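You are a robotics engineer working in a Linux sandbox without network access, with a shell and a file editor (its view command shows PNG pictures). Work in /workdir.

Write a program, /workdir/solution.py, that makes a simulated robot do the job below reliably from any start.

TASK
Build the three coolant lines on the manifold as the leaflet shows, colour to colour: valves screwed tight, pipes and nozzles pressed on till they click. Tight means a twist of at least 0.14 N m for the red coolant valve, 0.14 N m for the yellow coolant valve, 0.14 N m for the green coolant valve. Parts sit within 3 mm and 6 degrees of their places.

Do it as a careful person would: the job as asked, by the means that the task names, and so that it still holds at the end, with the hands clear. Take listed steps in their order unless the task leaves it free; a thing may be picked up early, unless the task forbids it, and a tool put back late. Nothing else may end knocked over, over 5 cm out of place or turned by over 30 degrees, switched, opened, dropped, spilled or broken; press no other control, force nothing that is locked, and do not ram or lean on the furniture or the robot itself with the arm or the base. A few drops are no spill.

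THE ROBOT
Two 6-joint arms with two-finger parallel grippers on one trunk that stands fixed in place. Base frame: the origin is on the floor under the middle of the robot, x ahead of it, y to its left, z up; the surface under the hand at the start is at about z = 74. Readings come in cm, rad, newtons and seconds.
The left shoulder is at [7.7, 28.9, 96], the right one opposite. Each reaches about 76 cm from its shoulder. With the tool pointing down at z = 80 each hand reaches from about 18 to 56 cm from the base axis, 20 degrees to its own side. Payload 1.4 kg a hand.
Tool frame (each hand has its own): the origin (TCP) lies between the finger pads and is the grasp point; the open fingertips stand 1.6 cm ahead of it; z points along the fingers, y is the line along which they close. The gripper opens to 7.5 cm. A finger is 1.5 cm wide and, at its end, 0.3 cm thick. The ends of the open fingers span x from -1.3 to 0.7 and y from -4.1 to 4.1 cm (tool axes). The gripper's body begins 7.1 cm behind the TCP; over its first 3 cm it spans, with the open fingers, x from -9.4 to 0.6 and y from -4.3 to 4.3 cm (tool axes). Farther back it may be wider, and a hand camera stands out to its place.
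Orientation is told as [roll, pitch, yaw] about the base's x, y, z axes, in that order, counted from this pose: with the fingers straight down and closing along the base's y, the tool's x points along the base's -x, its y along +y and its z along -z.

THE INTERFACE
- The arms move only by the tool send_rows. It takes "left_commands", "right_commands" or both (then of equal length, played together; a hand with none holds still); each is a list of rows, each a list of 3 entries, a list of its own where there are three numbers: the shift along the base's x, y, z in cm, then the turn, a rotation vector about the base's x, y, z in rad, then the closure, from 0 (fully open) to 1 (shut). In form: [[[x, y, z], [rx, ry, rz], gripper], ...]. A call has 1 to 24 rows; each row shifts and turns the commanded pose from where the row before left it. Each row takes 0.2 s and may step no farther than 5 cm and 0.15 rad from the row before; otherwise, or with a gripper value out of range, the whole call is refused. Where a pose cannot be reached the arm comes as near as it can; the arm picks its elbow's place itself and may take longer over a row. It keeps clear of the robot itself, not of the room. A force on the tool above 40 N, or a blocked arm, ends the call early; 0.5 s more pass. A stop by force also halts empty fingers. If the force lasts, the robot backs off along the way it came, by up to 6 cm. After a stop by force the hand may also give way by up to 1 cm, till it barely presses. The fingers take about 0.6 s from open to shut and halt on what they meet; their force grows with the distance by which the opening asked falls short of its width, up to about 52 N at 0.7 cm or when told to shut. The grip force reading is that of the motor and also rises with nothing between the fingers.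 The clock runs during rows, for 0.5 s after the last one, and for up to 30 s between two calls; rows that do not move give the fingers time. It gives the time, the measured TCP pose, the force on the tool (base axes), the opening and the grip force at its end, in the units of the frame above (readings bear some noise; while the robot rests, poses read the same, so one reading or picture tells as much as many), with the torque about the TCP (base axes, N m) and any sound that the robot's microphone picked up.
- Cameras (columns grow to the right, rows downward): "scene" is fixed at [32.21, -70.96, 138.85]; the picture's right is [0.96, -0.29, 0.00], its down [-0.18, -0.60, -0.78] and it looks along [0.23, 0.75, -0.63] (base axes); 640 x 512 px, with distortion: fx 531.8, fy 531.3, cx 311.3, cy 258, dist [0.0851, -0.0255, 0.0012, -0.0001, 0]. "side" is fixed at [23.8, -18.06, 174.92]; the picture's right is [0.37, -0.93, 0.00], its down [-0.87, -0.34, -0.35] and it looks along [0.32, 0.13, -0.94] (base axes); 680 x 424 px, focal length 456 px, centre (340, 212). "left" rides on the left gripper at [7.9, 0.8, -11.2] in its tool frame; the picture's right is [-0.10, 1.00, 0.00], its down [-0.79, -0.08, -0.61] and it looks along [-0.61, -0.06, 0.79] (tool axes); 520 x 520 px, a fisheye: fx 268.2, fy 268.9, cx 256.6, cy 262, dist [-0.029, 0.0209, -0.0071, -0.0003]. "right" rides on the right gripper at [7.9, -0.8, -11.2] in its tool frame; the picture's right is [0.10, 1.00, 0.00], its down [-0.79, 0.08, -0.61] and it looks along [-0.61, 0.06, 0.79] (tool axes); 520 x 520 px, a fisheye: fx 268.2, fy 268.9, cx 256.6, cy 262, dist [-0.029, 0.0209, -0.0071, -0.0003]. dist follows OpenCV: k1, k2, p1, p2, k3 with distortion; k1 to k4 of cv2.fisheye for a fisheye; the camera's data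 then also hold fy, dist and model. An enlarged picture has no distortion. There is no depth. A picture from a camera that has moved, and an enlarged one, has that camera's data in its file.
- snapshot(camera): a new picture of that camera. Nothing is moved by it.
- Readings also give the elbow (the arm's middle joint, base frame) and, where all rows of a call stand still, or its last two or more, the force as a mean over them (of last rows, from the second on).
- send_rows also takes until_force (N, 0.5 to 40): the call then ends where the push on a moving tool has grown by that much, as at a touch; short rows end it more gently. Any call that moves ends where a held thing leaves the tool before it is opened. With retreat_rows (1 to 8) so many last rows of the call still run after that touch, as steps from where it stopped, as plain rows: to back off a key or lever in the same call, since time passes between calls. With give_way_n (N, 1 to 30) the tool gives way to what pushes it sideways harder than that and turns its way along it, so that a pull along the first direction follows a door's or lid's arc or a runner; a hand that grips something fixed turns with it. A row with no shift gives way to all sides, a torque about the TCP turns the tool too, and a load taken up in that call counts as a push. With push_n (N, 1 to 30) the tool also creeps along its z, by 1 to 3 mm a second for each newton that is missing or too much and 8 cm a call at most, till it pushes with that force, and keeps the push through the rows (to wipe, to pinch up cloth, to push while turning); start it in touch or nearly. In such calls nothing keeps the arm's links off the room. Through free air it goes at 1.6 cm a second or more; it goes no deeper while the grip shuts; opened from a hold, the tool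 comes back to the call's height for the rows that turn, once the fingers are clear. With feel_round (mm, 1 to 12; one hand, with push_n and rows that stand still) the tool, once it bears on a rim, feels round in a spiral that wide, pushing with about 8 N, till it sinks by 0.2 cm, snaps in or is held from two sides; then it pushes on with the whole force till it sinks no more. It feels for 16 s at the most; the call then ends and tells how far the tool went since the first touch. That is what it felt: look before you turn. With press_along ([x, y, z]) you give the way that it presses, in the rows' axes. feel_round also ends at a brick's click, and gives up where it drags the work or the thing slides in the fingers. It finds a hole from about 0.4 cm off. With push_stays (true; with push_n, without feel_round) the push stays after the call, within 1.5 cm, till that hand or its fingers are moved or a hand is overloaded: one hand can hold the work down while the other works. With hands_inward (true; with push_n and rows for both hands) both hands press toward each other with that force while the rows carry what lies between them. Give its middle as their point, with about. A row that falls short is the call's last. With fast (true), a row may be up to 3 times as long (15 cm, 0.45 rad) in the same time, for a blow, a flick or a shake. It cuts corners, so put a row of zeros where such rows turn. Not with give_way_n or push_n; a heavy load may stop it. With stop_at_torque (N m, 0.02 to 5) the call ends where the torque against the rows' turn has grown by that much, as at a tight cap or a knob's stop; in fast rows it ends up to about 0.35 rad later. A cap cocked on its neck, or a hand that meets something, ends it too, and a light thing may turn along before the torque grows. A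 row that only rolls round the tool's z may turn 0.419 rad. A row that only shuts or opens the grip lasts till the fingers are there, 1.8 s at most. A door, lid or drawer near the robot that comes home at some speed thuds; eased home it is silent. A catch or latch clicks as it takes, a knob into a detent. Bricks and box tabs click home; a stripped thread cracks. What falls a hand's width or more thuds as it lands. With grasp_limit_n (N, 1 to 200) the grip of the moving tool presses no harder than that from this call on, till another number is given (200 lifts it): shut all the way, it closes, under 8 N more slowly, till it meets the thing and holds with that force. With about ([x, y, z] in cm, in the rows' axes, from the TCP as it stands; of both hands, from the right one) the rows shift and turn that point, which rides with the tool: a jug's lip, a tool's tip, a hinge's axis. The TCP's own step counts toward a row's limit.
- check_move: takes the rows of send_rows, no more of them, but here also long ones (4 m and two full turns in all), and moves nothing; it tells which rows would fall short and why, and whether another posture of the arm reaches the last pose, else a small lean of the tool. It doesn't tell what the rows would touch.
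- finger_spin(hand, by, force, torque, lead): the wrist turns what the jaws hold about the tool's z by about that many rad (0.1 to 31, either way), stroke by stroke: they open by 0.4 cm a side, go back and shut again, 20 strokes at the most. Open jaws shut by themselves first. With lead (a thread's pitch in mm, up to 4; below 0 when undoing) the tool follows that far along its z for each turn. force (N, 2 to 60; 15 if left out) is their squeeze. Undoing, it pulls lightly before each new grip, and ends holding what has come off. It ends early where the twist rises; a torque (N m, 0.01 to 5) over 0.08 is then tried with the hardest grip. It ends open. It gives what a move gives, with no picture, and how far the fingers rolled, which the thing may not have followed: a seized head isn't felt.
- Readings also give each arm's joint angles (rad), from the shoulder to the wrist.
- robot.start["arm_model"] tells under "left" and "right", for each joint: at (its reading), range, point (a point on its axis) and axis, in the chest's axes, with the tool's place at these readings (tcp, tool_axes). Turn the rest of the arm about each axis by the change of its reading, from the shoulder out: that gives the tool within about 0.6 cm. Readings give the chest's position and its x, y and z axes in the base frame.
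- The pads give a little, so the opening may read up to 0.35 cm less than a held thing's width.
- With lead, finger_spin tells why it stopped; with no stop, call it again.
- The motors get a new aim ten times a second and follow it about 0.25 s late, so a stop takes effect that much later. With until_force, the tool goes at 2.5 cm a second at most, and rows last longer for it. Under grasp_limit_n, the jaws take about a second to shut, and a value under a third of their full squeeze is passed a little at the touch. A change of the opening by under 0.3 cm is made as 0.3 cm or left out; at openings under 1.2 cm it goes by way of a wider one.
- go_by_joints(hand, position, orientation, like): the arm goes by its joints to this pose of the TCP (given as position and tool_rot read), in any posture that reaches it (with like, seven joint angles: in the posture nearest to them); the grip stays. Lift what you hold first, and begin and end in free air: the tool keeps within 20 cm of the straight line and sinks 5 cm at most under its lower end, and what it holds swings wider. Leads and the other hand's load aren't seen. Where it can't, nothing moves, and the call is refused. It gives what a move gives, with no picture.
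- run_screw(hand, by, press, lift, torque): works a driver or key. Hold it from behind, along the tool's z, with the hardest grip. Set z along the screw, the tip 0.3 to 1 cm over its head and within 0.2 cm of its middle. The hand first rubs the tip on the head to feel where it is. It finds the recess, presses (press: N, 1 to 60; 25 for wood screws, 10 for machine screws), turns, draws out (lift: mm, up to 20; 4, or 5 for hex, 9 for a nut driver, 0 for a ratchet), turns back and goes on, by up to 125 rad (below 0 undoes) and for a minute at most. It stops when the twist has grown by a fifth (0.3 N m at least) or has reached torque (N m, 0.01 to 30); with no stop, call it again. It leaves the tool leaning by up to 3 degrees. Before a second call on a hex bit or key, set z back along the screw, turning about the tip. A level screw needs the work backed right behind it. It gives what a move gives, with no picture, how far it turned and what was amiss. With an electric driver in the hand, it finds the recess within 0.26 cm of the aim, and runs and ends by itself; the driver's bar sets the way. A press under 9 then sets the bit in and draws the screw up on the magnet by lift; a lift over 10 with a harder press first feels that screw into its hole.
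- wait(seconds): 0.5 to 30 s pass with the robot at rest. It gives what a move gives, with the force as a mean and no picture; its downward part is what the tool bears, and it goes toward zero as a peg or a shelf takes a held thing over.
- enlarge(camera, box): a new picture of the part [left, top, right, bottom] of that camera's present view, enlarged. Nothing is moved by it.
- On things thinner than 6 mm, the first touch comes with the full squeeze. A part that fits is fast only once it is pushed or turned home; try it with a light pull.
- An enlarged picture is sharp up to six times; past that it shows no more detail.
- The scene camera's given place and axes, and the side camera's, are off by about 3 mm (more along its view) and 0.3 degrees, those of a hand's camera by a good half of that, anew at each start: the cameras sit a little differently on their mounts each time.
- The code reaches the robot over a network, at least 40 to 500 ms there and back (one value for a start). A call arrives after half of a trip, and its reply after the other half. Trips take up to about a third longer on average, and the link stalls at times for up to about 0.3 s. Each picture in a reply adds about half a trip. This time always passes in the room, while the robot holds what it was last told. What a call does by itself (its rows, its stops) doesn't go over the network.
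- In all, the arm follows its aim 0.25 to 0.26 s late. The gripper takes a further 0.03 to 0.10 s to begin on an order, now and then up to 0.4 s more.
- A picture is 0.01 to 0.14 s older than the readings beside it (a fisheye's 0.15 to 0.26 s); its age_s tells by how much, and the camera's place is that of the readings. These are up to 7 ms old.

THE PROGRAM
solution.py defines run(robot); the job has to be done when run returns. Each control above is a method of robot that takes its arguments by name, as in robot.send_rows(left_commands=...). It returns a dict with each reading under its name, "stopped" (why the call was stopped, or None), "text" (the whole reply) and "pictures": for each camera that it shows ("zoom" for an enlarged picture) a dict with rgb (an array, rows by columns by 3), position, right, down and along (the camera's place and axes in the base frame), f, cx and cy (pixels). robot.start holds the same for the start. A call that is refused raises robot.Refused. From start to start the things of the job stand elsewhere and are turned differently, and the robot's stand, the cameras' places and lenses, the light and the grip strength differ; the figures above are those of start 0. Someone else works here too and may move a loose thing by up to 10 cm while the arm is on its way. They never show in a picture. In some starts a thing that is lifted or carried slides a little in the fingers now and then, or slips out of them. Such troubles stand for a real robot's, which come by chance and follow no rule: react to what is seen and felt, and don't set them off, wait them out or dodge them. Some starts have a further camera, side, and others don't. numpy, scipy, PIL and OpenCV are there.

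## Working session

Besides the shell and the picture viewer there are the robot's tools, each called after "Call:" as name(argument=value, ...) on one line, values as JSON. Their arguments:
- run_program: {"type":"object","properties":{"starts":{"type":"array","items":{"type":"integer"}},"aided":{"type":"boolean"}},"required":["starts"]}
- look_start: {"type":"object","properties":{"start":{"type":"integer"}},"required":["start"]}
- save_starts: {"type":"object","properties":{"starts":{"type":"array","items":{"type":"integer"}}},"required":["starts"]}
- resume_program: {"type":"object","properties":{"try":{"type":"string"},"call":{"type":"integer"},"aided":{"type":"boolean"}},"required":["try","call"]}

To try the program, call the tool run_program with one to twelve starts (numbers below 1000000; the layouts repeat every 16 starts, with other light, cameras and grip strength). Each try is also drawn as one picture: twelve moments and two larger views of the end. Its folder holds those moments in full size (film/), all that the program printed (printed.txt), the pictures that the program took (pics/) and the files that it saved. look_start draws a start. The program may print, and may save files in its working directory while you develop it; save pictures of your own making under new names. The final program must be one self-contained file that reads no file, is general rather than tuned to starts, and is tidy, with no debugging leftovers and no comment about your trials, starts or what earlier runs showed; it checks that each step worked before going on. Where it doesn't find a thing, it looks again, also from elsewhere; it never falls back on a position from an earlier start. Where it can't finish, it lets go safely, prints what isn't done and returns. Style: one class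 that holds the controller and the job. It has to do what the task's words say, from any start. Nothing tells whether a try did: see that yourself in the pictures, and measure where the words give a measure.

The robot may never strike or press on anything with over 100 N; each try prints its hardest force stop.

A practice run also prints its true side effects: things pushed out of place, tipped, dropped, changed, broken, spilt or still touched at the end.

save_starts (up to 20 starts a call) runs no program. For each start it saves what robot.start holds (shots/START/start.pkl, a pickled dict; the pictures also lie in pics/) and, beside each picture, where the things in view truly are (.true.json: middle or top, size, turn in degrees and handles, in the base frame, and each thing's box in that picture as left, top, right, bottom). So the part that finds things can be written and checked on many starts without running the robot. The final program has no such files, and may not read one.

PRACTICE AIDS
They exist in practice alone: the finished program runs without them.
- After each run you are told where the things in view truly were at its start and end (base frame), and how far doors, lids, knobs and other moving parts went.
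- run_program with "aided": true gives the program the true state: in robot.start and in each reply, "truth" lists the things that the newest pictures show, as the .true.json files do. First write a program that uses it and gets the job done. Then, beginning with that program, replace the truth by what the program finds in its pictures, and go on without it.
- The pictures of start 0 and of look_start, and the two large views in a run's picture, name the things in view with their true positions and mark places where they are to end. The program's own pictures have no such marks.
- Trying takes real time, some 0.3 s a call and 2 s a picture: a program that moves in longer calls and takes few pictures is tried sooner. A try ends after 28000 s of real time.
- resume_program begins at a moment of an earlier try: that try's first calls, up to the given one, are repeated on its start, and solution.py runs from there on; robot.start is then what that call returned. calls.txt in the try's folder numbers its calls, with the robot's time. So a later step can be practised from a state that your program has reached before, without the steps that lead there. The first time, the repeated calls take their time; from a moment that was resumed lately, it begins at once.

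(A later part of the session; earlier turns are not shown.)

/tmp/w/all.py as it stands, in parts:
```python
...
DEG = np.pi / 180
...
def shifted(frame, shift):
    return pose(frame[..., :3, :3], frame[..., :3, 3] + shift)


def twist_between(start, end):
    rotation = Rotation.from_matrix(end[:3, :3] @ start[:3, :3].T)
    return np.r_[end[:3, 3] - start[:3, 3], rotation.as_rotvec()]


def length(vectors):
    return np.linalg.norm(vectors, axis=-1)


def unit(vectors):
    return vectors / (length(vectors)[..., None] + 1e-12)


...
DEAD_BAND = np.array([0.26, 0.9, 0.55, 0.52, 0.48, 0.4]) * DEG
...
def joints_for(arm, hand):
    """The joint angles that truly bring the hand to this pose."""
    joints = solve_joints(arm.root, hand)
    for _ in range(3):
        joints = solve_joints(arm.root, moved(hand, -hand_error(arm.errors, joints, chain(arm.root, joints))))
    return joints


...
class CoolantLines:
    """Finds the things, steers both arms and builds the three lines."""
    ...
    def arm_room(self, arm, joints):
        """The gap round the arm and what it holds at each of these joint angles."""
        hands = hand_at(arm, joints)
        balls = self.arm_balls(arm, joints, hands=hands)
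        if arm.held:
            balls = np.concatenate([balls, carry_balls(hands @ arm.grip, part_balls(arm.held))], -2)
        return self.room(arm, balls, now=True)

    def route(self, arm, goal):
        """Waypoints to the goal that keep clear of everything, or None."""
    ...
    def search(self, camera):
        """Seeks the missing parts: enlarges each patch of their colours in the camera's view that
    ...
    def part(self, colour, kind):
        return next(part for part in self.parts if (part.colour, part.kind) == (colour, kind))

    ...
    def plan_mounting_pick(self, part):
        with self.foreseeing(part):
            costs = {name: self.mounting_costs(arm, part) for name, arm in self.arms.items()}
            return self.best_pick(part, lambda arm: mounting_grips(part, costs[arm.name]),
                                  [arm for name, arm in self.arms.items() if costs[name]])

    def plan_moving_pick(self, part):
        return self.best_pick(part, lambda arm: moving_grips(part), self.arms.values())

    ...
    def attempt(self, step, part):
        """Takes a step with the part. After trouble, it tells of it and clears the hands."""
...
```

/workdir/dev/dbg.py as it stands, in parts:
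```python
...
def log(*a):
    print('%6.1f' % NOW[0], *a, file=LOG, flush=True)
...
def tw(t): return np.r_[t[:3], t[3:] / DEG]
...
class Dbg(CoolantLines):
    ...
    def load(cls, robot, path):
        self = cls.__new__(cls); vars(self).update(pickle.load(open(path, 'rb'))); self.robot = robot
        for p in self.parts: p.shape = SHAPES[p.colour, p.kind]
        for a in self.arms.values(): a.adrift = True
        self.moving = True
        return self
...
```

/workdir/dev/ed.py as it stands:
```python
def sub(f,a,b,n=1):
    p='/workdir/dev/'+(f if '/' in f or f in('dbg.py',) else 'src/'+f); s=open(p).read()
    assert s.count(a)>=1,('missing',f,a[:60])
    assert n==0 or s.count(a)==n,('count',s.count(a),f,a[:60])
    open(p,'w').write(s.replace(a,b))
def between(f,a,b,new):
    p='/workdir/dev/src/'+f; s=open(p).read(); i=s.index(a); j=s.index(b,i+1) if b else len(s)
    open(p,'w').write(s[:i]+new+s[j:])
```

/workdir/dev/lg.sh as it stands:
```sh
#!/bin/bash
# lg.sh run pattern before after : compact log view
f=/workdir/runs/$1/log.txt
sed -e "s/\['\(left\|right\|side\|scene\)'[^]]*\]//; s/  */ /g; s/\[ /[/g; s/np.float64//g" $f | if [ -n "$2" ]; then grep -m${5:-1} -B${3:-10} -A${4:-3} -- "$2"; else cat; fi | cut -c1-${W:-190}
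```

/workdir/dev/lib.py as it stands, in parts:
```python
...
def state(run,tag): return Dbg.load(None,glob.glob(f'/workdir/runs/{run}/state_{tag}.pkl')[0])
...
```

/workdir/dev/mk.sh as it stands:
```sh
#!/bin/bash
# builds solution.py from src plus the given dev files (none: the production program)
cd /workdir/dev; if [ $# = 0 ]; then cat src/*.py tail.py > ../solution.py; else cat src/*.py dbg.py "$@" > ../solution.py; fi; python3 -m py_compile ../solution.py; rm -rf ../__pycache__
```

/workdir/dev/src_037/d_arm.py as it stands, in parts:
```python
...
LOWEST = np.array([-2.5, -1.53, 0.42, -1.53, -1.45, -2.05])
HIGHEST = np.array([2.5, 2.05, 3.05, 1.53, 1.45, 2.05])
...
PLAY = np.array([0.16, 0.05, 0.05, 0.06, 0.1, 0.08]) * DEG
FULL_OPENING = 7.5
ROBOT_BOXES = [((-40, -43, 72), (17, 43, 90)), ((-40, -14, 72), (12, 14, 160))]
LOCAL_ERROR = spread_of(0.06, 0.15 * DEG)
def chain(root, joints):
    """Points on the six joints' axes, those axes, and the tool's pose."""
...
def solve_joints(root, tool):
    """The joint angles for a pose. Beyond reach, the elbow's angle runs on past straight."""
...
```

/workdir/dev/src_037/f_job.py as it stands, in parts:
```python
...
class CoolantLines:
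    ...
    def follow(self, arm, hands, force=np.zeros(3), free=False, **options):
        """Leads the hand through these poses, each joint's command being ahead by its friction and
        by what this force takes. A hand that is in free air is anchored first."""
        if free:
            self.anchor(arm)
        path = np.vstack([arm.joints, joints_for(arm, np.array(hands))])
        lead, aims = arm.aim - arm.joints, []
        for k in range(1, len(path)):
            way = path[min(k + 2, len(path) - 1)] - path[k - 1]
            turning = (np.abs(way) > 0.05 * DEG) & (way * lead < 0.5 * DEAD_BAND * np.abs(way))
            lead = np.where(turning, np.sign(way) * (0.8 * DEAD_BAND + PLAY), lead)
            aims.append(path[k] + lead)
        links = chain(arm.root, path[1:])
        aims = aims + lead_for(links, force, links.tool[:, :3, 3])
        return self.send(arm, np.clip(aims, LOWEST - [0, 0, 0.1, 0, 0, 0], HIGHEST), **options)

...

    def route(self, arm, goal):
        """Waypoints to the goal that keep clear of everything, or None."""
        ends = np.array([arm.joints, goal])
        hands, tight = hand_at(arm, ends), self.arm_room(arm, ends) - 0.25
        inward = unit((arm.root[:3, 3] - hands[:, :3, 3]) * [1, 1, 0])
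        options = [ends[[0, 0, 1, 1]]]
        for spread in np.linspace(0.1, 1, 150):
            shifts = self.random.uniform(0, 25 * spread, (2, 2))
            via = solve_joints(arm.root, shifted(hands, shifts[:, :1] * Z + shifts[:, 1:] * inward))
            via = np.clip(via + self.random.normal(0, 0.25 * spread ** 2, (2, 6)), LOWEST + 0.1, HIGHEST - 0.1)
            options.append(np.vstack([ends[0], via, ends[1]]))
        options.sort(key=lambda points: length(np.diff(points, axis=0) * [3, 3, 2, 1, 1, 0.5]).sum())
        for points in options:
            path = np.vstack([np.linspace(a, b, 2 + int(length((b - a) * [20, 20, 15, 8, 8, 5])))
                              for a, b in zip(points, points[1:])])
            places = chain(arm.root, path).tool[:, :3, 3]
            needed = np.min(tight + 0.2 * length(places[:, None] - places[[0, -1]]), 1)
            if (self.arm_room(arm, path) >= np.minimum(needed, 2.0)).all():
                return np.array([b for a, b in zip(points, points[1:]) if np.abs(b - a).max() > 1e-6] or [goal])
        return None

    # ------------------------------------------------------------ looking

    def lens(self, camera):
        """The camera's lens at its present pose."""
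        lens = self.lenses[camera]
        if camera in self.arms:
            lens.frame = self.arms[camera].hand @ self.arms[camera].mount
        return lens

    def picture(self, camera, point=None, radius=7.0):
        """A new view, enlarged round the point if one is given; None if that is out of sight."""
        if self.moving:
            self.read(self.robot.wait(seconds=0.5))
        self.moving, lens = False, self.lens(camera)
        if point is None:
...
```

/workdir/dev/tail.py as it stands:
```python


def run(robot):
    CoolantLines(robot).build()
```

View /workdir/dev/a.png

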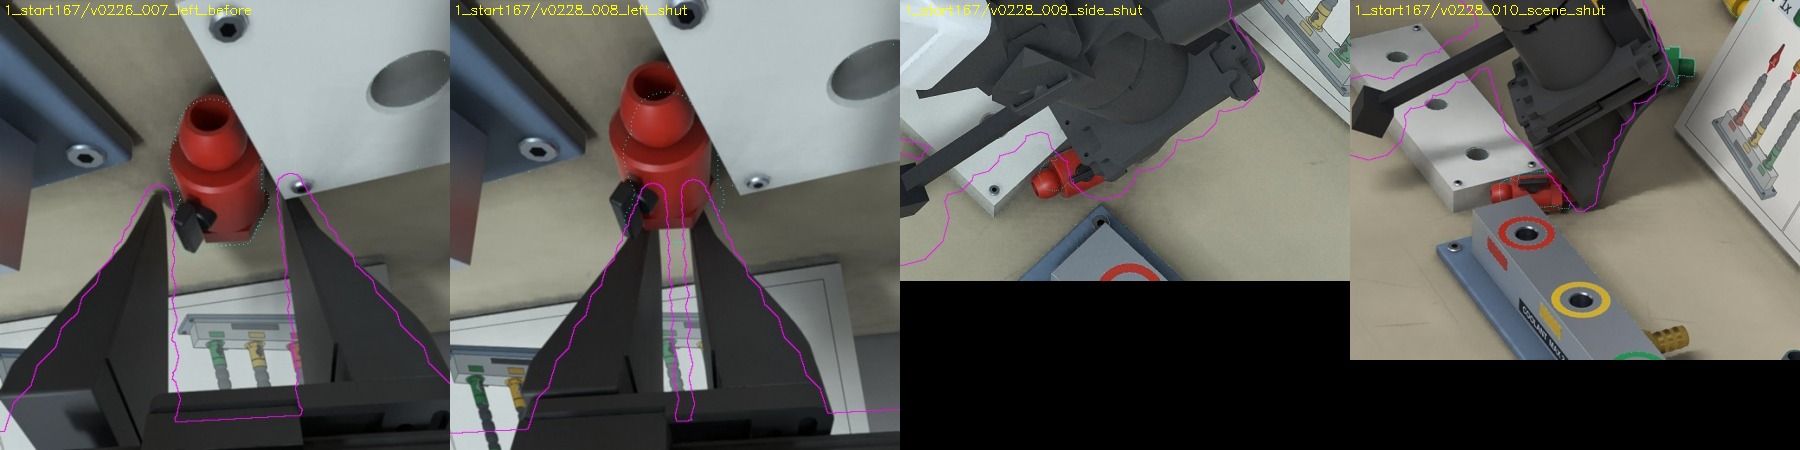

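```bash
cd /workdir/dev; for a in "168 468.4" "161 453.2" "164 460.7" "170 564.0" "160 557.8" "167 703.2" "161 761.8" "162 607.2"; do set -- $a; echo == $1; W=170 ./lg.sh 037_start$1 "$2 settle False" 14 5 | grep -a "SAVED\|INSERT\|settle\|down\|PICK\|valve [a-z]* up"; done
```

```text
== 168
 384.8 settle True 2 [0.03 -0.02 0.07 -0. 0.05 -0.3 ]
 392.1 down [0.08 -0.06 0.51] [-0.1 -0.7 0.4]
 393.2 down [-0.01 -0.11 0.34] [-4.09 2.91 2.9 ]
 410.1 valve red up 0.41 lever -7 off 3 share 0.77
 416.5 settle True 3 [0.01 -0.05 -0.19 0.12 0.01 0.14]
 436.9 valve red up 0.34 lever -137 off -1 share 0.74
 441.4 settle True 2 [0.02 -0.09 -0.12 -0.17 -0.08 -0.09]
 461.2 valve red up 0.28 lever 64 off 0 share 0.70
 468.4 settle False 5 [0.25 -0.14 0.66 -0.38 -0.58 0.06]
 488.1 valve red up 0.22 lever -103 off -6 share 0.69
 497.2 settle True 1 [-0.08 0.04 0.05 -0.03 0.26 -0.05]
 511.1 valve red up 0.20 lever -138 off -0 share 0.73
== 161
 400.4 settle True 3 [-0.06 -0.08 -0.04 0.34 0.26 -0.1 ]
 422.9 SAVED 09 at call 273
 422.9 PICK red valve [18.27 27.13 1.19] head 135 slope 1 sc 0.86 left cost 2.2 open 5.0 w 3.2 foot [-2.3 0.44 2.98] slant -50 lean 39 q [-6. 72. 45. 27. 24. 34.]
 453.2 settle False 5 [0.51 -0.06 0.67 -0.1 -1.08 0.09]
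== 164
 402.6 settle True 5 [-0.01 -0.04 -0.01 0.1 -0.09 0.24]
 426.6 SAVED 08 at call 256
 426.6 PICK red nozzle [14. 5.64 1.02] head 94 slope -14 sc 0.91 right cost 4.5 open 4.2 w 2.4 foot [-0.38 0. 0.91] slant -110 lean 24 q [14. 75. 39. 44. -5. 97.]
 460.7 settle False 5 [0.41 0.14 1. 0.22 -0.74 0.1 ]
 485.9 SAVED 09 at call 297
== 170
 478.6 settle True 2 [-0.1 -0.07 0.04 -0.07 -0.07 0. ]
 484.5 down [-0.1 -0.03 0.56] [0.1 0. -1. ]
 485.5 down [-0.03 -0.06 0.36] [-1.5 -0.51 1.5 ]
 509.7 valve red up 0.39 lever -43 off -3 share 0.86
 516.8 settle True 5 [0.02 0.03 0.36 0.12 -0.15 0.12]
 537.0 valve red up 0.30 lever 153 off -4 share 0.86
 544.9 settle True 1 [-0.03 -0.01 -0.01 0.05 -0.02 0.36]
 558.0 valve red up 0.29 lever 114 off 1 share 0.82
 564.0 settle False 5 [-0.22 -0.29 -1.03 -0.5 0.97 -0.17]
 583.3 valve red up 0.23 lever -45 off 1 share 0.77
 586.3 settle True 1 [0.08 -0.02 -0.1 -0.08 0.05 0.02]
 605.4 valve red up 0.17 lever 152 off -3 share 0.81
== 160
 447.6 valve red up 0.43 lever -21 off -1 share 0.82
 456.3 settle True 1 [-0.15 0.02 0.1 -0.28 0.25 0.27]
 472.3 valve red up 0.37 lever -67 off -1 share 0.78
 477.6 settle True 2 [0.08 0.08 -0.08 0.12 -0.29 0.08]
 500.1 valve red up 0.31 lever 132 off -0 share 0.76
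 504.4 settle True 1 [-0.04 -0. 0.1 -0.04 0.05 -0. ]
 524.6 valve red up 0.24 lever -28 off 0 share 0.80
 534.4 settle True 1 [-0.02 -0.03 -0.03 0.2 0.2 -0.1 ]
 549.4 valve red up 0.22 lever -69 off -0 share 0.73
 557.8 settle False 5 [-0.18 -0.17 -1. -0.27 0.63 0.01]
 578.5 valve red up 0.17 lever 129 off -1 share 0.73
 582.7 settle True 1 [-0.08 -0.04 -0.15 -0.31 0.03 -0.25]
 603.7 valve red up 0.11 lever -31 off 0 share 0.76
== 167
 603.8 valve red up 0.36 lever -71 off -3 share 0.79
 610.1 settle True 5 [0.02 0.03 -0.26 -0.06 0.05 0.18]
 630.0 valve red up 0.30 lever 135 off 1 share 0.78
 638.7 settle True 1 [0.04 -0.1 -0.11 -0.1 0.17 -0.09]
 651.2 valve red up 0.29 lever 108 off -2 share 0.79
 656.7 settle True 4 [0.09 -0. -0.03 0. -0.15 -0.03]
 675.8 valve red up 0.23 lever -43 off 3 share 0.78
 684.3 settle True 1 [-0. -0.02 -0.02 -0. -0.06 0.21]
 696.9 valve red up 0.21 lever -68 off -1 share 0.75
 703.2 settle False 5 [-0.48 -0.22 -0.58 -0.56 0.99 -0.11]
 721.7 valve red up 0.17 lever 139 off 0 share 0.77
 732.8 settle True 4 [0.03 0.16 0.12 -0.01 -0.35 -0.01]
 745.5 valve red up 0.14 lever 117 off 3 share 0.72
== 161
 648.8 valve red up 0.22 lever -25 off 35 share 0.78
 657.4 settle True 1 [0.01 -0.04 -0.12 0.14 -0.09 -0.08]
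 672.4 valve red up 0.19 lever -67 off 1 share 0.72
 680.6 settle True 5 [-0.15 0.02 -0.14 -0. 0.38 -0.07]
 703.4 valve red up 0.10 lever 103 off -31 share 0.53
 707.7 settle True 1 [0.09 0.07 -0.08 0.06 -0.11 -0.01]
 728.1 valve red up 0.08 lever -28 off 29 share 0.80
 737.9 settle True 1 [-0.11 -0.11 -0.07 -0.12 0.28 0.31]
 752.6 valve red up 0.06 lever -68 off -0 share 0.74
 761.8 settle False 5 [0.36 0.22 1.05 0.79 -1.14 -0.09]
 782.4 valve red up 0.04 lever 155 off -3 share 0.70
 782.4 SAVED 11 at call 491
== 162
 506.4 valve red up 0.21 lever -71 off -2 share 0.75
 512.1 settle True 4 [-0.03 -0.1 -0.03 -0.05 0.01 -0. ]
 531.2 valve red up 0.15 lever 128 off -1 share 0.72
 536.0 settle True 3 [0.07 0.06 -0.09 -0.14 0.03 0.02]
 555.6 valve red up 0.09 lever -31 off 1 share 0.73
 564.0 settle True 1 [0.09 -0.01 0.03 0.11 -0.24 -0.28]
 577.4 valve red up 0.08 lever -66 off -1 share 0.74
 581.4 settle True 2 [0.01 -0.03 -0.04 0.02 0.26 0.01]
 600.6 valve red up 0.02 lever 134 off 0 share 0.70
 607.2 settle False 5 [0.35 0.17 0.68 0.53 -1.01 0.06]
 618.6 valve red up 0.05 lever 117 off -6 share 0.83
 618.6 SAVED 12 at call 449
```

```bash
cd /workdir/dev; cat ed.py; grep -a SAVED ../runs/037_start168/log.txt | tr '\n' ' '; python3 - <<'E'
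from ed import *
sub('f_job.py',"lead, aims = arm.aim - arm.joints, []","lead, aims = np.clip(arm.aim - arm.joints, -1.6 * DEAD_BAND, 1.6 * DEAD_BAND), []")
E
cat > x32.py <<'E'
class V(Dbg):
    verbose = False
    def send(self, arm, aims, *a, **k):
        r = super().send(arm, aims, *a, **k)
        if self.verbose: log('s', len(aims), 'aim', np.round(arm.aim / DEG, 1), 'lead', (arm.aim - arm.motors) / DEG, 'F', arm.load[:3], 'miss', tw(twist_between(arm.hand, self.goal)))
        return r
    def settle(self, arm, goal, *a, **k):
        self.verbose = True; self.goal = goal; log('goal', np.round(joints_for(arm, goal) / DEG, 1))
        r = super().settle(arm, goal, *a, **k); self.verbose = False
        return r
@guarded
def run(robot):
    job = V.load(robot, '/workdir/runs/037_start168/state_10.pkl')
    job.attempt(job.mount, job.part('red', 'valve'))
E
grep -a "STEP" ../runs/037_start168/log.txt | cut -c1-60
```

```text
def sub(f,a,b,n=1):
    p='/workdir/dev/'+(f if '/' in f or f in('dbg.py',) else 'src/'+f); s=open(p).read()
    assert s.count(a)>=1,('missing',f,a[:60])
    assert n==0 or s.count(a)==n,('count',s.count(a),f,a[:60])
    open(p,'w').write(s.replace(a,b))
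def between(f,a,b,new):
    p='/workdir/dev/src/'+f; s=open(p).read(); i=s.index(a); j=s.index(b,i+1) if b else len(s)
    open(p,'w').write(s[:i]+new+s[j:])
 101.9 SAVED 01 at call 55  158.3 SAVED 06 at call 99  210.9 SAVED 08 at call 142  260.8 SAVED 09 at call 182  340.0 SAVED 10 at call 241  621.4 SAVED 11 at call 418  881.5 SAVED 12 at call 573 1116.9 SAVED 13 at call 714 1177.9 SAVED 14 at call 767 1238.6 SAVED 15 at call 823 1297.2 SAVED 16 at call 877 1368.9 SAVED 17 at call 943 1433.6 SAVED 18 at call 999  101.9 STEP 1 handy_pick red pipe [-14.28 -21.57   1.41] hea
 101.9 STEP 2 handy_pick yellow valve [-14.98  15.3    1.34]
 101.9 STEP 3 handy_pick yellow pipe [  2.57 -19.99   7.01] 
 101.9 STEP 4 handy_pick green pipe [  2.58 -26.61   6.05] h
 101.9 STEP 5 handy_pick red nozzle [-4.33 14.7   1.03] head
 158.3 STEP 6 handy_pick red valve [ 1.6  46.44  1.32] head 
 158.3 STEP 7 handy_pick yellow nozzle [7.   1.26 1.14] head
 210.9 STEP 8 handy_pick green nozzle [10.58 22.36  1.48] he
 260.8 STEP 9 handy_pick green valve [25.38 23.99  1.48] hea
 340.0 STEP 10 mount red valve [ 1.6  46.44  1.32] head -74 
 621.4 STEP 11 mount green valve [-15.4   39.15   1.13] head
 881.5 STEP 12 mount yellow valve [-14.98  15.3    1.34] hea
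1116.9 STEP 13 mount red pipe [-14.28 -21.57   1.41] head 10
1177.9 STEP 14 mount green pipe [  2.58 -26.61   6.05] head 
1238.6 STEP 15 mount yellow pipe [  2.57 -19.99   7.01] head
1297.2 STEP 16 mount red nozzle [-15.19  30.15   0.98] head 
1368.9 STEP 17 mount green nozzle [-18.05   2.98   1.43] hea
1433.6 STEP 18 mount yellow nozzle [-18.3   -6.24   1.13] he
```

```bash
cd /workdir/dev; ./mk.sh x32.py
```

```text
(no output)
```

Call:
resume_program(try="037_start168", call=241)

```text
start 168: the program ran to its end; ended at 639 s after 195 calls; force stops 0; side effects: none; picture: runs/042_start168/film.png
truly, at the start (base frame, cm): red coolant valve middle [52.0, 39.1, 75.2], turned 16.0 degrees; short jointed pipe middle [35.8, -29.1, 75.2], turned 104.0 degrees; red needle nozzle middle [45.6, 7.2, 75.2], turned -91.0 degrees; yellow coolant valve middle [35.4, 8.0, 75.2], turned 38.0 degrees; long jointed pipe middle [52.5, -27.4, 81.1], turned -90.0 degrees; yellow wide nozzle middle [57.0, -6.2, 75.1], turned 22.0 degrees; green coolant valve middle [75.9, 16.4, 75.2], turned -11.0 degrees; medium jointed pipe middle [52.5, -34.0, 80.1], turned -90.0 degrees; green shower nozzle middle [60.6, 14.9, 75.4], turned -64.0 degrees
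truly, at the end (base frame, cm): red coolant valve middle [50.3, 0.3, 79.9], turned 138.0 degrees; short jointed pipe middle [35.8, -29.1, 75.2], turned 104.0 degrees; red needle nozzle middle [35.0, 22.4, 74.9], turned 1.0 degrees; yellow coolant valve middle [35.4, 8.0, 75.2], turned 38.0 degrees; long jointed pipe middle [52.5, -27.4, 81.1], turned -90.0 degrees; yellow wide nozzle middle [32.0, -13.4, 75.1], turned 92.0 degrees; green coolant valve middle [35.4, 31.8, 75.2], turned 47.0 degrees; medium jointed pipe middle [52.5, -34.0, 80.1], turned -90.0 degrees; green shower nozzle middle [32.2, -4.6, 75.3], turned -63.0 degrees; leaflet middle [76.9, -13.4, 87.3], turned -102.0 degrees
```

```bash
cd /workdir/dev; W=200 ./lg.sh 042_start168 | grep -v "measure\|grip open\|replan\|check_pl" | head -90
```

```text
 0.0 SAVED 11 at call 0
 0.0 STEP 11 mount red valve [1.6 46.44 1.32] head -74 slope 1 sc 0.87 cpu 1
 342.9 PICK red valve [1.6 46.44 1.32] head -74 slope 1 sc 0.87 left cost 1.4 open 5.0 w 3.2 foot [2.68 -0.44 2.5 ] slant 60 lean 29 q [-2. 72. 52. 67. -24. 67.]
 365.4 goal [-1.5 68.5 52.4 68.9 -23.1 67.7]
 366.3 s 1 aim [-1.9 69.2 51.9 69.4 -23.6 67.3] lead [-0.41 1.77 -1.41 1.18 -0.5 -0.81] F [-1.7 0.4 1.2] miss [-0.11 -0.14 -0.39 0.21 0.6 0.21]
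 367.2 s 1 aim [-1.9 69.9 51.5 69.8 -23.7 67.1] lead [-0.26 0.71 0. 0.15 -0.42 -0.41] F [-2.1 0.31 -0.4 ] miss [0.02 -0.02 0.15 -0.13 -0.39 -0.12]
 368.4 s 1 aim [-1.9 67.7 52.9 68.5 -22.6 68.1] lead [-0.24 -0.91 -0.01 0.24 0.33 0.2 ] F [3.8 -0.51 -0.3 ] miss [0.03 0.04 0.39 0.11 -0.03 0.15]
 369.4 s 1 aim [-1.9 67.5 51.9 69.2 -23.6 67.3] lead [-0.2 -1.19 -0.08 0.09 -0.49 -0.2 ] F [3.8 -0.41 -1.5 ] miss [-0.05 0.08 0.08 0.07 0.02 -0.1 ]
 369.4 settle True 4 [-0.05 0.08 0.08 0.07 0.02 -0.1 ]
 376.9 picked 3.17
 376.9 INSERT red valve [-31. 40. 119. -41. 9. 2.]
 384.9 goal [-30.8 36.1 118.5 -36.6 9.6 1.9]
 387.9 s 2 aim [-30.4 36.9 119.2 -37.1 10.3 1.2] lead [0.21 0.59 0.53 -1.01 0.5 -0.67] F [0.1 -0.3 -0.3] miss [0.23 -0.18 0.43 -0.49 -0.76 0.11]
 388.9 s 1 aim [-31.2 35.3 118. -37.4 9.1 1.2] lead [-0.28 -0.77 -0.67 -1.01 -0.29 -0.23] F [-1.2 1.2 -0.8] miss [0.13 -0.17 0.26 -0.07 -0.6 -0.37]
 389.8 s 1 aim [-31.2 35.3 117.8 -37.4 10.1 2.3] lead [-0.19 -0.86 -0.45 -0.67 0.4 0.36] F [-0.7 -0.1 -1. ] miss [-0.07 0.15 -0.09 0.14 0.18 0.09]
 389.8 settle True 3 [-0.07 0.15 -0.09 0.14 0.18 0.09]
 398.0 down [0.05 -0.12 0.61] [0.2 0.8 -0.4]
 399.1 down [0.01 -0.09 0.4 ] [-5.39 4.02 2.8 ]
 399.1 inserted [0.01 -0.09 0.4 ] [-5.39 4.02 2.8 -0.15 -0.11 -0. ]
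 416.2 valve red up 0.41 lever -11 off -1 share 0.78
 419.9 goal [-39.2 48.1 79.4 24.3 -25.9 -43.9]
 420.9 s 1 aim [-38.9 46.8 80. 23.6 -25.2 -44.3] lead [0.26 -1.18 0.35 -0.47 0.6 -0.13] F [1.99 -2.01 0.1 ] miss [0.05 0.06 0.05 0.13 0.09 -0.12]
 420.9 settle True 1 [0.05 0.06 0.05 0.13 0.09 -0.12]
 439.9 valve red up 0.33 lever -137 off -0 share 0.74
 442.4 goal [-41. 69.1 37.3 70.6 -36.3 -86.8]
 443.5 s 1 aim [-41.4 68.1 37.8 71.1 -35.8 -87.5] lead [-0.21 -0.65 -0.81 0.67 0.24 -0.49] F [-1.1 1.5 -0.4] miss [0.34 -0.19 0.39 -0.38 -0.69 -0.01]
 444.5 s 1 aim [-41.3 69.9 36.4 71.4 -36.8 -86.5] lead [-0.29 1.05 -0.34 0.2 -0.65 0.23] F [-0.7 -0.9 0.2] miss [-0.06 0.02 -0.48 0.35 0.01 0. ]
 445.4 s 1 aim [-41.4 70.2 37.8 70.2 -37. -87.3] lead [-0.2 1.12 -0.88 0.44 -0.6 -0.43] F [-2.29 2.71 0.8 ] miss [0.19 -0.08 0.56 -0.35 -0.3 0.17]
 446.4 s 1 aim [-40.6 70.2 36.4 71.1 -35.8 -87.4] lead [0.23 0.32 0.57 -0.27 0.34 -0.35] F [-2.79 2.61 -0.2 ] miss [-0.06 0.09 0.07 0.01 -0.1 -0.06]
 446.4 settle True 4 [-0.06 0.09 0.07 0.01 -0.1 -0.06]
 466.2 valve red up 0.28 lever 63 off 0 share 0.71
 468.8 goal [-41. 68.9 37.8 70.3 -36.3 -86.9]
 469.9 s 1 aim [-41.5 68.1 38.4 69.8 -37.1 -87.5] lead [-0.23 -1. -0.14 0.06 -0.53 -0.52] F [2.69 -2.31 0.1 ] miss [0.09 -0.08 0.51 -0.34 -0.19 0.02]
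 470.8 s 1 aim [-41.4 67.9 37.3 70.8 -35.8 -87.5] lead [-0.21 -0.85 -0.43 0.19 0.48 -0.47] F [-1.6 1.4 -0.4] miss [0.04 -0.03 -0.15 -0.1 0.01 -0.02]
 470.8 settle True 2 [0.04 -0.03 -0.15 -0.1 0.01 -0.02]
 490.4 valve red up 0.22 lever -97 off -0 share 0.68
 498.3 goal [-27.4 46.8 82.7 20.6 31.6 38. ]
 499.3 s 1 aim [-27. 48. 81.8 21.4 32.4 38.6] lead [0.32 0.96 -0.82 0.67 0.64 0.59] F [-1.8 0.51 -0.3 ] miss [0.1 0.02 0.12 -0.09 -0.22 0.05]
 499.3 settle True 1 [0.1 0.02 0.12 -0.09 -0.22 0.05]
 513.7 valve red up 0.20 lever -136 off 1 share 0.74
 516.0 goal [-41. 68.8 38.1 70. -36.3 -86.9]
 517.0 s 1 aim [-41.4 68. 37.3 69.5 -37.1 -87.5] lead [-0.16 -0.83 -0.04 -0.28 -0.59 -0.47] F [3.49 -1.81 -0.5 ] miss [-0.26 0.3 -0.29 0.58 0.76 0.01]
 517.9 s 1 aim [-40.7 67.9 38.7 70.5 -35.9 -86.5] lead [0.22 -0.89 0.38 0.23 0.39 0.11] F [-0.4 0.3 -0.1] miss [0.11 -0.11 0.1 -0.35 -0.39 0.2 ]
 517.9 settle True 2 [0.11 -0.11 0.1 -0.35 -0.39 0.2 ]
 537.3 valve red up 0.14 lever 65 off 0 share 0.70
 539.8 goal [-41.1 68.8 38.3 69.8 -36.3 -86.9]
 540.7 s 1 aim [-41.5 69.9 37.6 69.4 -37.1 -86.4] lead [-0.2 0.87 -0.41 0.06 -0.42 0.49] F [2.39 -2.71 0.5 ] miss [-0.2 0.21 0.02 0.27 0.68 -0.04]
 541.6 s 1 aim [-40.7 68. 38.9 70.3 -35.9 -86.3] lead [0.28 -1.37 0.81 -0.17 0.42 0.44] F [-0.3 0.3 -0.6] miss [0.24 -0.15 0.42 -0.67 -0.72 0.11]
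 542.6 s 1 aim [-40.6 67.4 39.2 69.4 -35.8 -87.3] lead [0.28 -1.57 0.81 -0.74 0.37 -0.38] F [4.19 -2.71 -0.8 ] miss [0.16 -0.09 0.19 -0.33 -0.46 0.07]
 543.5 s 1 aim [-40.6 67.3 39.2 69. -36.8 -87.3] lead [0.19 -1.33 0.28 -0.4 -0.52 -0.57] F [1.4 -0.1 -0.3] miss [0.04 -0.11 0.2 -0.07 -0.28 0.05]
 544.4 s 1 aim [-41.4 69.5 37.9 70.3 -37. -87.5] lead [-0.26 0.71 -0.34 0.03 -0.64 -0.4 ] F [-0.2 -0.2 -0.5] miss [0.09 -0.1 -0.01 -0.07 -0.27 -0.17]
 544.4 settle True 5 [0.09 -0.1 -0.01 -0.07 -0.27 -0.17]
 564.2 valve red up 0.09 lever -96 off -0 share 0.63
 572.1 goal [-27.4 47. 82.8 20.4 31.6 38. ]
 573.0 s 1 aim [-27. 47.8 82.1 19.9 32.3 38.5] lead [0.29 0.82 -0.48 -0.54 0.54 0.41] F [-1. -0.6 -0.2] miss [0. 0.03 -0.05 0. -0.02 -0. ]
 573.0 settle True 1 [0. 0.03 -0.05 0. -0.02 -0. ]
 587.2 valve red up 0.07 lever -135 off 0 share 0.67
 589.7 goal [-41.1 68.8 38.4 69.7 -36.4 -86.9]
 590.7 s 1 aim [-41.4 69.9 38.8 69.3 -37.1 -86.5] lead [-0.11 0.67 -0.38 0.19 -0.58 0.16] F [-2.89 2.51 0.6 ] miss [0.19 -0.06 0.63 -0.49 -0.4 0.27]
 591.8 s 1 aim [-40.7 68.1 38. 70.2 -35.9 -87.3] lead [0.23 -1.02 -0.99 0.51 0.4 -0.51] F [-2.4 1.61 -0. ] miss [0.23 -0.22 0.54 -0.64 -0.71 0.14]
 593.0 s 1 aim [-40.7 67.8 37.5 70.3 -35.9 -87.5] lead [0.18 -0.72 -0.86 0.65 0.32 -0.33] F [2.89 -3.21 -0.6 ] miss [-0.13 0.05 -0.26 0.45 0.34 -0.22]
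 593.9 s 1 aim [-41.4 69.6 37.5 70.4 -36.8 -86.5] lead [-0.18 0.88 -1.06 0.76 -0.2 0.08] F [-1.7 1.5 0.8] miss [0.03 -0.01 -0.08 -0.28 0.06 0.3 ]
 593.9 settle True 4 [0.03 -0.01 -0.08 -0.28 0.06 0.3 ]
 613.6 valve red up 0.02 lever 66 off 0 share 0.65
 616.2 goal [-41.1 68.8 38.5 69.6 -36.4 -86.9]
 617.2 s 1 aim [-40.7 68.1 38.9 69.2 -37. -86.5] lead [0.28 -1.22 0.91 -0.73 -0.49 0.32] F [0.6 -0.8 -0.8] miss [0.04 -0.03 0.23 -0.31 -0.22 0.03]
 618.1 s 1 aim [-40.7 67.6 39.4 68.8 -35.9 -86.5] lead [0.27 -1.54 0.66 -0.74 0.45 0.38] F [2.99 -1.91 -0.3 ] miss [0.11 -0.1 0.35 -0.34 -0.3 -0.05]
 619.0 s 1 aim [-40.6 67.4 38. 68.8 -35.8 -86.4] lead [0.29 -1.46 0.18 -0.67 0.41 0.49] F [-0.6 1.5 -0.3] miss [-0.2 0.24 -0.24 0.54 0.53 -0.04]
 619.9 s 1 aim [-40.7 67.4 39. 70.1 -35.9 -86.3] lead [0.36 -0.97 -0.16 0.58 0.39 0.57] F [2.79 -3.81 -1. ] miss [0.13 0.02 -0.07 0. -0.04 0.05]
 619.9 settle True 4 [0.13 0.02 -0.07 0. -0.04 0.05]
 633.8 twist True 2.26
 637.7 valve red up 0.04 lever 48 off 1 share 0.76
```

```bash
cd /workdir/runs; python3 - <<'E'
import re,glob,numpy as np
for f in sorted(glob.glob('037_*/log.txt')):
    cur=None
    for l in open(f,errors='ignore'):
        if 'INSERT' in l: cur=l.split()[2:4]; g=None; pushes=[]; downs=0
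        if cur and ' grip open' in l:
            m=re.search(r'foot \[\s*(\S+)\s+(\S+)\s+(\S+?)\s*\] slant (\S+)',l); x,y,z,s=map(float,m.groups()); g=(x/np.sin(np.radians(s)),z-x/np.tan(np.radians(s)),s)
        if cur and ' down ' in l: downs+=1
        if cur and cur[1]=='nozzle' and ' push ' in l:
            w=l.split(); print(f[9:12],cur,'station %.2f depth %.2f slant %.0f'%g,'tries',downs//2,w[2],w[3],''.join(w[4:]))
E
```

```text
160 ['red', 'nozzle'] station 0.70 depth 0.36 slant 79 tries 1 18 True [-0.070.08-0.05]
160 ['green', 'nozzle'] station 0.85 depth 0.43 slant 82 tries 1 18 True [-0.05-0.06-0.1]
160 ['yellow', 'nozzle'] station 0.80 depth 0.54 slant 81 tries 1 18 True [0.-0.14-0.16]
161 ['red', 'nozzle'] station 0.71 depth 0.78 slant 80 tries 1 18 True [-0.010.13-0.08]
161 ['green', 'nozzle'] station 0.79 depth 0.45 slant 80 tries 1 18 True [0.040.-0.]
161 ['yellow', 'nozzle'] station 0.74 depth 0.85 slant 75 tries 1 18 True [0.08-0.01-0.02]
162 ['red', 'nozzle'] station 0.75 depth 0.58 slant 76 tries 1 18 True [0.270.080.16]
162 ['green', 'nozzle'] station 0.85 depth 0.65 slant 78 tries 1 18 True [0.07-0.14-0.01]
162 ['yellow', 'nozzle'] station 0.81 depth 0.71 slant 80 tries 1 18 True [0.01-0.12-0.09]
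163 ['green', 'nozzle'] station 0.04 depth 0.19 slant 88 tries 1 18 False [0.06-0.151.01]
163 ['green', 'nozzle'] station 0.08 depth 0.22 slant 86 tries 1 23 False [-0.09-0.441.65]
163 ['green', 'nozzle'] station -0.02 depth 0.68 slant 75 tries 1 28 False [0.16-0.481.02]
163 ['yellow', 'nozzle'] station 0.85 depth 0.63 slant 70 tries 1 18 True [-0.180.11-0.53]
163 ['red', 'nozzle'] station 1.34 depth 0.39 slant 83 tries 1 18 True [-0.050.-0.14]
164 ['red', 'nozzle'] station 0.94 depth 0.52 slant 79 tries 1 18 True [0.060.09-0.12]
164 ['green', 'nozzle'] station 0.62 depth 0.48 slant 87 tries 1 18 True [0.06-0.1-0.07]
164 ['yellow', 'nozzle'] station 0.94 depth 0.74 slant 80 tries 1 18 True [0.050.02-0.08]
167 ['red', 'nozzle'] station 0.89 depth 0.54 slant 79 tries 1 18 True [-0.01-0.1-0.16]
167 ['green', 'nozzle'] station 0.73 depth 0.89 slant 72 tries 1 18 False [0.3-0.050.44]
167 ['green', 'nozzle'] station 0.89 depth 0.66 slant 79 tries 1 23 False [0.720.481.28]
167 ['green', 'nozzle'] station 0.88 depth 0.56 slant 83 tries 1 28 True [0.1-0.-0.04]
167 ['yellow', 'nozzle'] station 0.94 depth 0.73 slant 76 tries 1 18 True [0.090.070.03]
168 ['red', 'nozzle'] station 0.33 depth 0.37 slant 80 tries 1 18 False [0.05-0.030.37]
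168 ['red', 'nozzle'] station 0.43 depth 0.32 slant 80 tries 1 23 True [0.010.09-0.15]
168 ['green', 'nozzle'] station 0.94 depth 0.67 slant 81 tries 1 18 True [0.050.02-0.12]
168 ['yellow', 'nozzle'] station 0.66 depth 0.76 slant 78 tries 1 18 True [0.06-0.07-0.01]
169 ['red', 'nozzle'] station 0.64 depth 0.72 slant 78 tries 1 18 True [-0.010.140.01]
169 ['yellow', 'nozzle'] station 0.66 depth 0.96 slant 83 tries 1 18 True [0.07-0.09-0.02]
169 ['green', 'nozzle'] station 0.65 depth 0.62 slant 85 tries 1 18 True [0.080.06-0.05]
170 ['red', 'nozzle'] station 0.78 depth 0.63 slant 79 tries 2 18 True [0.23-0.06-0.06]
170 ['green', 'nozzle'] station 0.56 depth 0.61 slant 86 tries 1 18 True [-0.070.16-0.08]
170 ['yellow', 'nozzle'] station 1.03 depth 0.65 slant 80 tries 1 18 True [0.03-0.08-0.03]
172 ['red', 'nozzle'] station 0.92 depth 0.44 slant 82 tries 1 18 True [0.020.05-0.05]
172 ['green', 'nozzle'] station 0.74 depth 0.73 slant 80 tries 1 18 True [0.05-0.140.01]
172 ['yellow', 'nozzle'] station 0.72 depth 0.67 slant 82 tries 1 18 True [0.08-0.070.01]
```

```bash
cd /workdir/dev; for s in 163 164 170; do echo == $s; W=200 ./lg.sh 037_start$s "no free way" 5 2 2| grep -v "measure\|settle"; done
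```

```text
== 163
1598.5 call 1151 send_rows ["right hand out of reach, approached as far as the arm can: row 1 (row 1: the arm would meet the robot's body; short by 2.2 cm and 0.087 rad)"]
1598.5 SAVED 21 at call 1151
1598.5 STEP 21 mount red nozzle [-18.93 15.34 1.05] head 66 slope -14 sc 0.88 cpu 288
1599.6 PICK red nozzle [-18.93 15.34 1.05] head 66 slope -14 sc 0.88 right cost 1.1 open 4.2 w 2.4 foot [0.79 -0. 0.59] slant 80 lean 24 q [30. 53. 88. 64. -5. 8.]
1603.8 route right None 0.9s [-0.28 3. ]
1603.8 TROUBLE red nozzle RuntimeError('the arm found no free way')
1610.4 SAVED 22 at call 1158
1610.4 STEP 22 mount green nozzle [-20.97 30.02 1.55] head -0 slope 5 sc 0.86 cpu 291
--
 ~~~~~~~~~~~~~~^^^^^^^^^^^^^^^
 File "solution.py", line 1816, in insert
 self.go_to(arm, shifted(seat, (mouth + 2.5) * Z) @ inverse(arm.grip))
 ~~~~~~~~~~^^^^^^^^^^^^^^^^^^^^^^^^^^^^^^^^^^^^^^^^^^^^^^^^^^^^^^^^^^^
 File "solution.py", line 1688, in go_to
 ensure(self.travel(arm, joints_for(arm, hand)), 'the arm found no free way')
 ~~~~~~~~~~~^^^^^^^^^^^^^^^^^^^^^^^^^^^^
 File "solution.py", line 1121, in travel
== 164
1793.4 push 18 True [0.06 -0.1 -0.07]
1797.8 SAVED 19 at call 1075
1797.8 STEP 19 mount yellow nozzle [-15.14 15.1 1.16] head -105 slope -12 sc 0.62 cpu 218
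1799.2 PICK yellow nozzle [-15.14 15.1 1.16] head -105 slope -12 sc 0.62 left cost 0.9 open 4.2 w 2.4 foot [0.79 -0. 0.84] slant 80 lean 22 q [-55. 59. 74. 60. -16. 47.]
1802.9 route left None 0.8s [2.24 3. ]
1802.9 TROUBLE yellow nozzle RuntimeError('the arm found no free way')
1802.9 route left None 1.0s [2.24 3. ]
1813.8 SAVED 20 at call 1082
== 170
 377.4 PUT yellow nozzle [-24.06 3.03 1.18] head -120 slope -12 sc 0.90
 378.4 SAVED 10 at call 296
 378.4 STEP 10 handy_pick yellow valve [11.09 0.21 1.21] head 75 slope 1 sc 0.87 cpu 124
 378.4 PICK yellow valve [11.09 0.21 1.21] head 75 slope 1 sc 0.87 right cost 2.1 open 5.0 w 3.2 foot [2.3 -0.44 -0.88] slant 130 lean 41 q [16. 71. 48. 35. -35. -51.]
 384.4 route right None 1.1s [1.27 2.7 ]
 384.4 TROUBLE yellow valve RuntimeError('the arm found no free way')
 390.2 STEP 11 handy_pick yellow valve [11.09 0.21 1.21] head 75 slope 1 sc 0.87 cpu 128
 391.3 PICK yellow valve [11.09 0.21 1.21] head 75 slope 1 sc 0.87 right cost 2.1 open 5.0 w 3.2 foot [2.3 -0.44 -0.88] slant 130 lean 41 q [16. 71. 48. 35. -35. -51.]
--
1465.0 grip open 2.24 foot [0.79 0.12 1.01] slant 96.5 skew 1.3 foot at [-20.94 2.31 5.37] tilt [-34.45 -44.5 ]
1465.0 picked 2.24
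1465.0 INSERT yellow nozzle [-54. 48. 103. -70. -51. 10.]
1465.0 route left None 0.5s [1.25 1.72]
1465.0 TROUBLE yellow nozzle RuntimeError('the arm found no free way')
1477.4 PUT yellow nozzle [-15.12 44.9 1. ] head 15 slope -12 sc 0.87
1479.4 SAVED 21 at call 1150
```

```bash
cd /workdir/dev; cat > t20.py <<'E'
from lib import *
cases=[]
for run,tag,key,mv in (('037_start163','21',('red','nozzle'),0),('037_start164','19',('yellow','nozzle'),0),('037_start170','10',('yellow','valve'),1)):
    job=state(run,tag); part=job.part(*key)
    for p in job.parts: p.tried_by=None
    plan=job.plan_moving_pick(part) if mv else job.plan_mounting_pick(part); arm=plan.arm
    for o in job.arms.values():
        if o is not arm: o.joints=o.rest
    arm.opening=plan.opening
    cases.append((job,arm,joints_for(arm,shifted(plan.hand,5.5*plan.way))))
    cases.append((job,arm,arm.rest))
for job,arm,goal in cases:
    ok=[];t=time.time()
    for k in range(6):
        r=CoolantLines.route(job,arm,goal); ok.append(None if r is None else (len(r),round(length(np.diff(np.vstack([arm.joints,r]),axis=0)*[3,3,2,1,1,.5]).sum(),1)))
    print(arm.name,np.rint(arm.joints/DEG),np.rint(goal/DEG),job.arm_room(arm,np.array([arm.joints,goal])),[o and (o[0],float(o[1])) for o in ok],'%.2fs'%((time.time()-t)/6))
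E
python3 t20.py
```

```text
right [ 11.  -6. 159.   4.  46.  46.] [30. 46. 87. 73. -5.  8.] [-0.16  3.  ] [None, (3, 6.4), (3, 6.6), None, (3, 6.4), (3, 7.4)] 0.39s
right [ 11.  -6. 159.   4.  46.  46.] [-110.    3.  100.   72.    0.    0.] [-0.16  3.  ] [(3, 10.0), (3, 9.9), (3, 9.1), (3, 9.8), (3, 8.9), None] 0.34s
left [-57.  44. 104. -55. -26.  -4.] [-55.  53.  72.  68. -16.  47.] [2.35 3.  ] [None, (3, 2.8), (3, 2.8), None, None, None] 0.33s
left [-57.  44. 104. -55. -26.  -4.] [ 40.   3. 100.  72.   0.   0.] [2.35 3.  ] [None, None, None, None, None, None] 0.55s
right [ 53.  30. 105.  41.  -2.  -3.] [ 16.  67.  44.  44. -35. -51.] [1.3 2.7] [None, (3, 3.7), (3, 4.7), (3, 5.8), (3, 4.6), None] 0.24s
right [ 53.  30. 105.  41.  -2.  -3.] [-80.   3. 100.  72.   0.   0.] [1.3 3. ] [(1, 7.1), (1, 7.1), (1, 7.1), (1, 7.1), (1, 7.1), (1, 7.1)] 0.02s
```

```bash
cd /workdir/dev; python3 - <<'E'
from ed import *
between('f_job.py',"    def route(self, arm, goal):","    # ------------------------------------------------------------ looking",'''    def route(self, arm, goal):
        """Waypoints to the goal that keep clear of everything, or None. Branches grow from both
        ends, upward, backward and toward the shoulder, till two of them can be joined."""
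        ends = np.array([arm.joints, goal])
        places, tight = chain(arm.root, ends).tool[:, :3, 3], self.arm_room(arm, ends) - 0.25

        def clear(start, end, margin):
            path = np.linspace(start, end, 2 + int(length((end - start) * REACHES)))
            away = length(chain(arm.root, path).tool[:, None, :3, 3] - places)
            needed = np.minimum(np.min(tight + 0.1 * margin * away, 1), margin)
            return (self.arm_room(arm, path) >= needed).all()

        trees = [[ends[:1]], [ends[1:]]]
        for count in range(500):
            own, others = trees[count % 2], trees[1 - count % 2]
            branch, margin = own[self.random.integers(len(own))], np.interp(count, (200, 400), (2.0, 1.2))
            if count:
                hand, spread = chain(arm.root, branch[-1]).tool, self.random.uniform(0, min(0.2 + count / 50, 1))
                ways = np.array([Z, -hand[:3, 2], unit((arm.root - hand)[:3, 3] * [1, 1, 0])])
                via = solve_joints(arm.root, shifted(hand, 16 * spread * self.random.uniform(0, 1, 3) ** 2 @ ways))
                via = np.clip(via + self.random.normal(0, 0.25 * spread ** 2, 6), LOWEST + 0.1, HIGHEST - 0.1)
                if not clear(branch[-1], via, margin):
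                    continue
                branch = np.vstack([branch, via])
                own.append(branch)
            for other in sorted(others, key=lambda other: length((other[-1] - branch[-1]) * REACHES))[:2]:
                if clear(branch[-1], other[-1], margin):
                    points = list(np.vstack([branch, other[::-1]] if count % 2 == 0 else [other, branch[::-1]]))
                    for k in range(len(points) - 2, 0, -1):
                        if clear(points[k - 1], points[k + 1], margin):
                            del points[k]
                    return points[1:]
        return None

''')
sub('d_arm.py',"FULL_OPENING = 7.5\n","REACHES = np.array([20, 20, 15, 8, 8, 5])\nFULL_OPENING = 7.5\n")
E
python3 t20.py
```

```text
right [ 11.  -6. 159.   4.  46.  46.] [30. 46. 87. 73. -5.  8.] [-0.16  3.  ] [(2, 4.3), (2, 4.6), (2, 5.3), (2, 4.4), (2, 4.5), (2, 4.6)] 0.15s
right [ 11.  -6. 159.   4.  46.  46.] [-110.    3.  100.   72.    0.    0.] [-0.16  3.  ] [(3, 11.0), (2, 9.4), (3, 9.5), (2, 10.5), (3, 10.5), (2, 8.6)] 1.09s
left [-57.  44. 104. -55. -26.  -4.] [-55.  53.  72.  68. -16.  47.] [2.35 3.  ] [(3, 2.7), (2, 2.7), (2, 2.7), (2, 2.6), (2, 2.7), (2, 2.9)] 0.03s
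left [-57.  44. 104. -55. -26.  -4.] [ 40.   3. 100.  72.   0.   0.] [2.35 3.  ] [(3, 6.3), (3, 8.4), (3, 8.1), (4, 7.6), (3, 7.5), (2, 6.3)] 2.47s
right [ 53.  30. 105.  41.  -2.  -3.] [ 16.  67.  44.  44. -35. -51.] [1.3 2.7] [(2, 3.7), (2, 3.8), (3, 3.6), (2, 4.0), (2, 3.7), (2, 3.8)] 0.04s
right [ 53.  30. 105.  41.  -2.  -3.] [-80.   3. 100.  72.   0.   0.] [1.3 3. ] [(1, 7.1), (1, 7.1), (1, 7.1), (1, 7.1), (1, 7.1), (1, 7.1)] 0.00s
```

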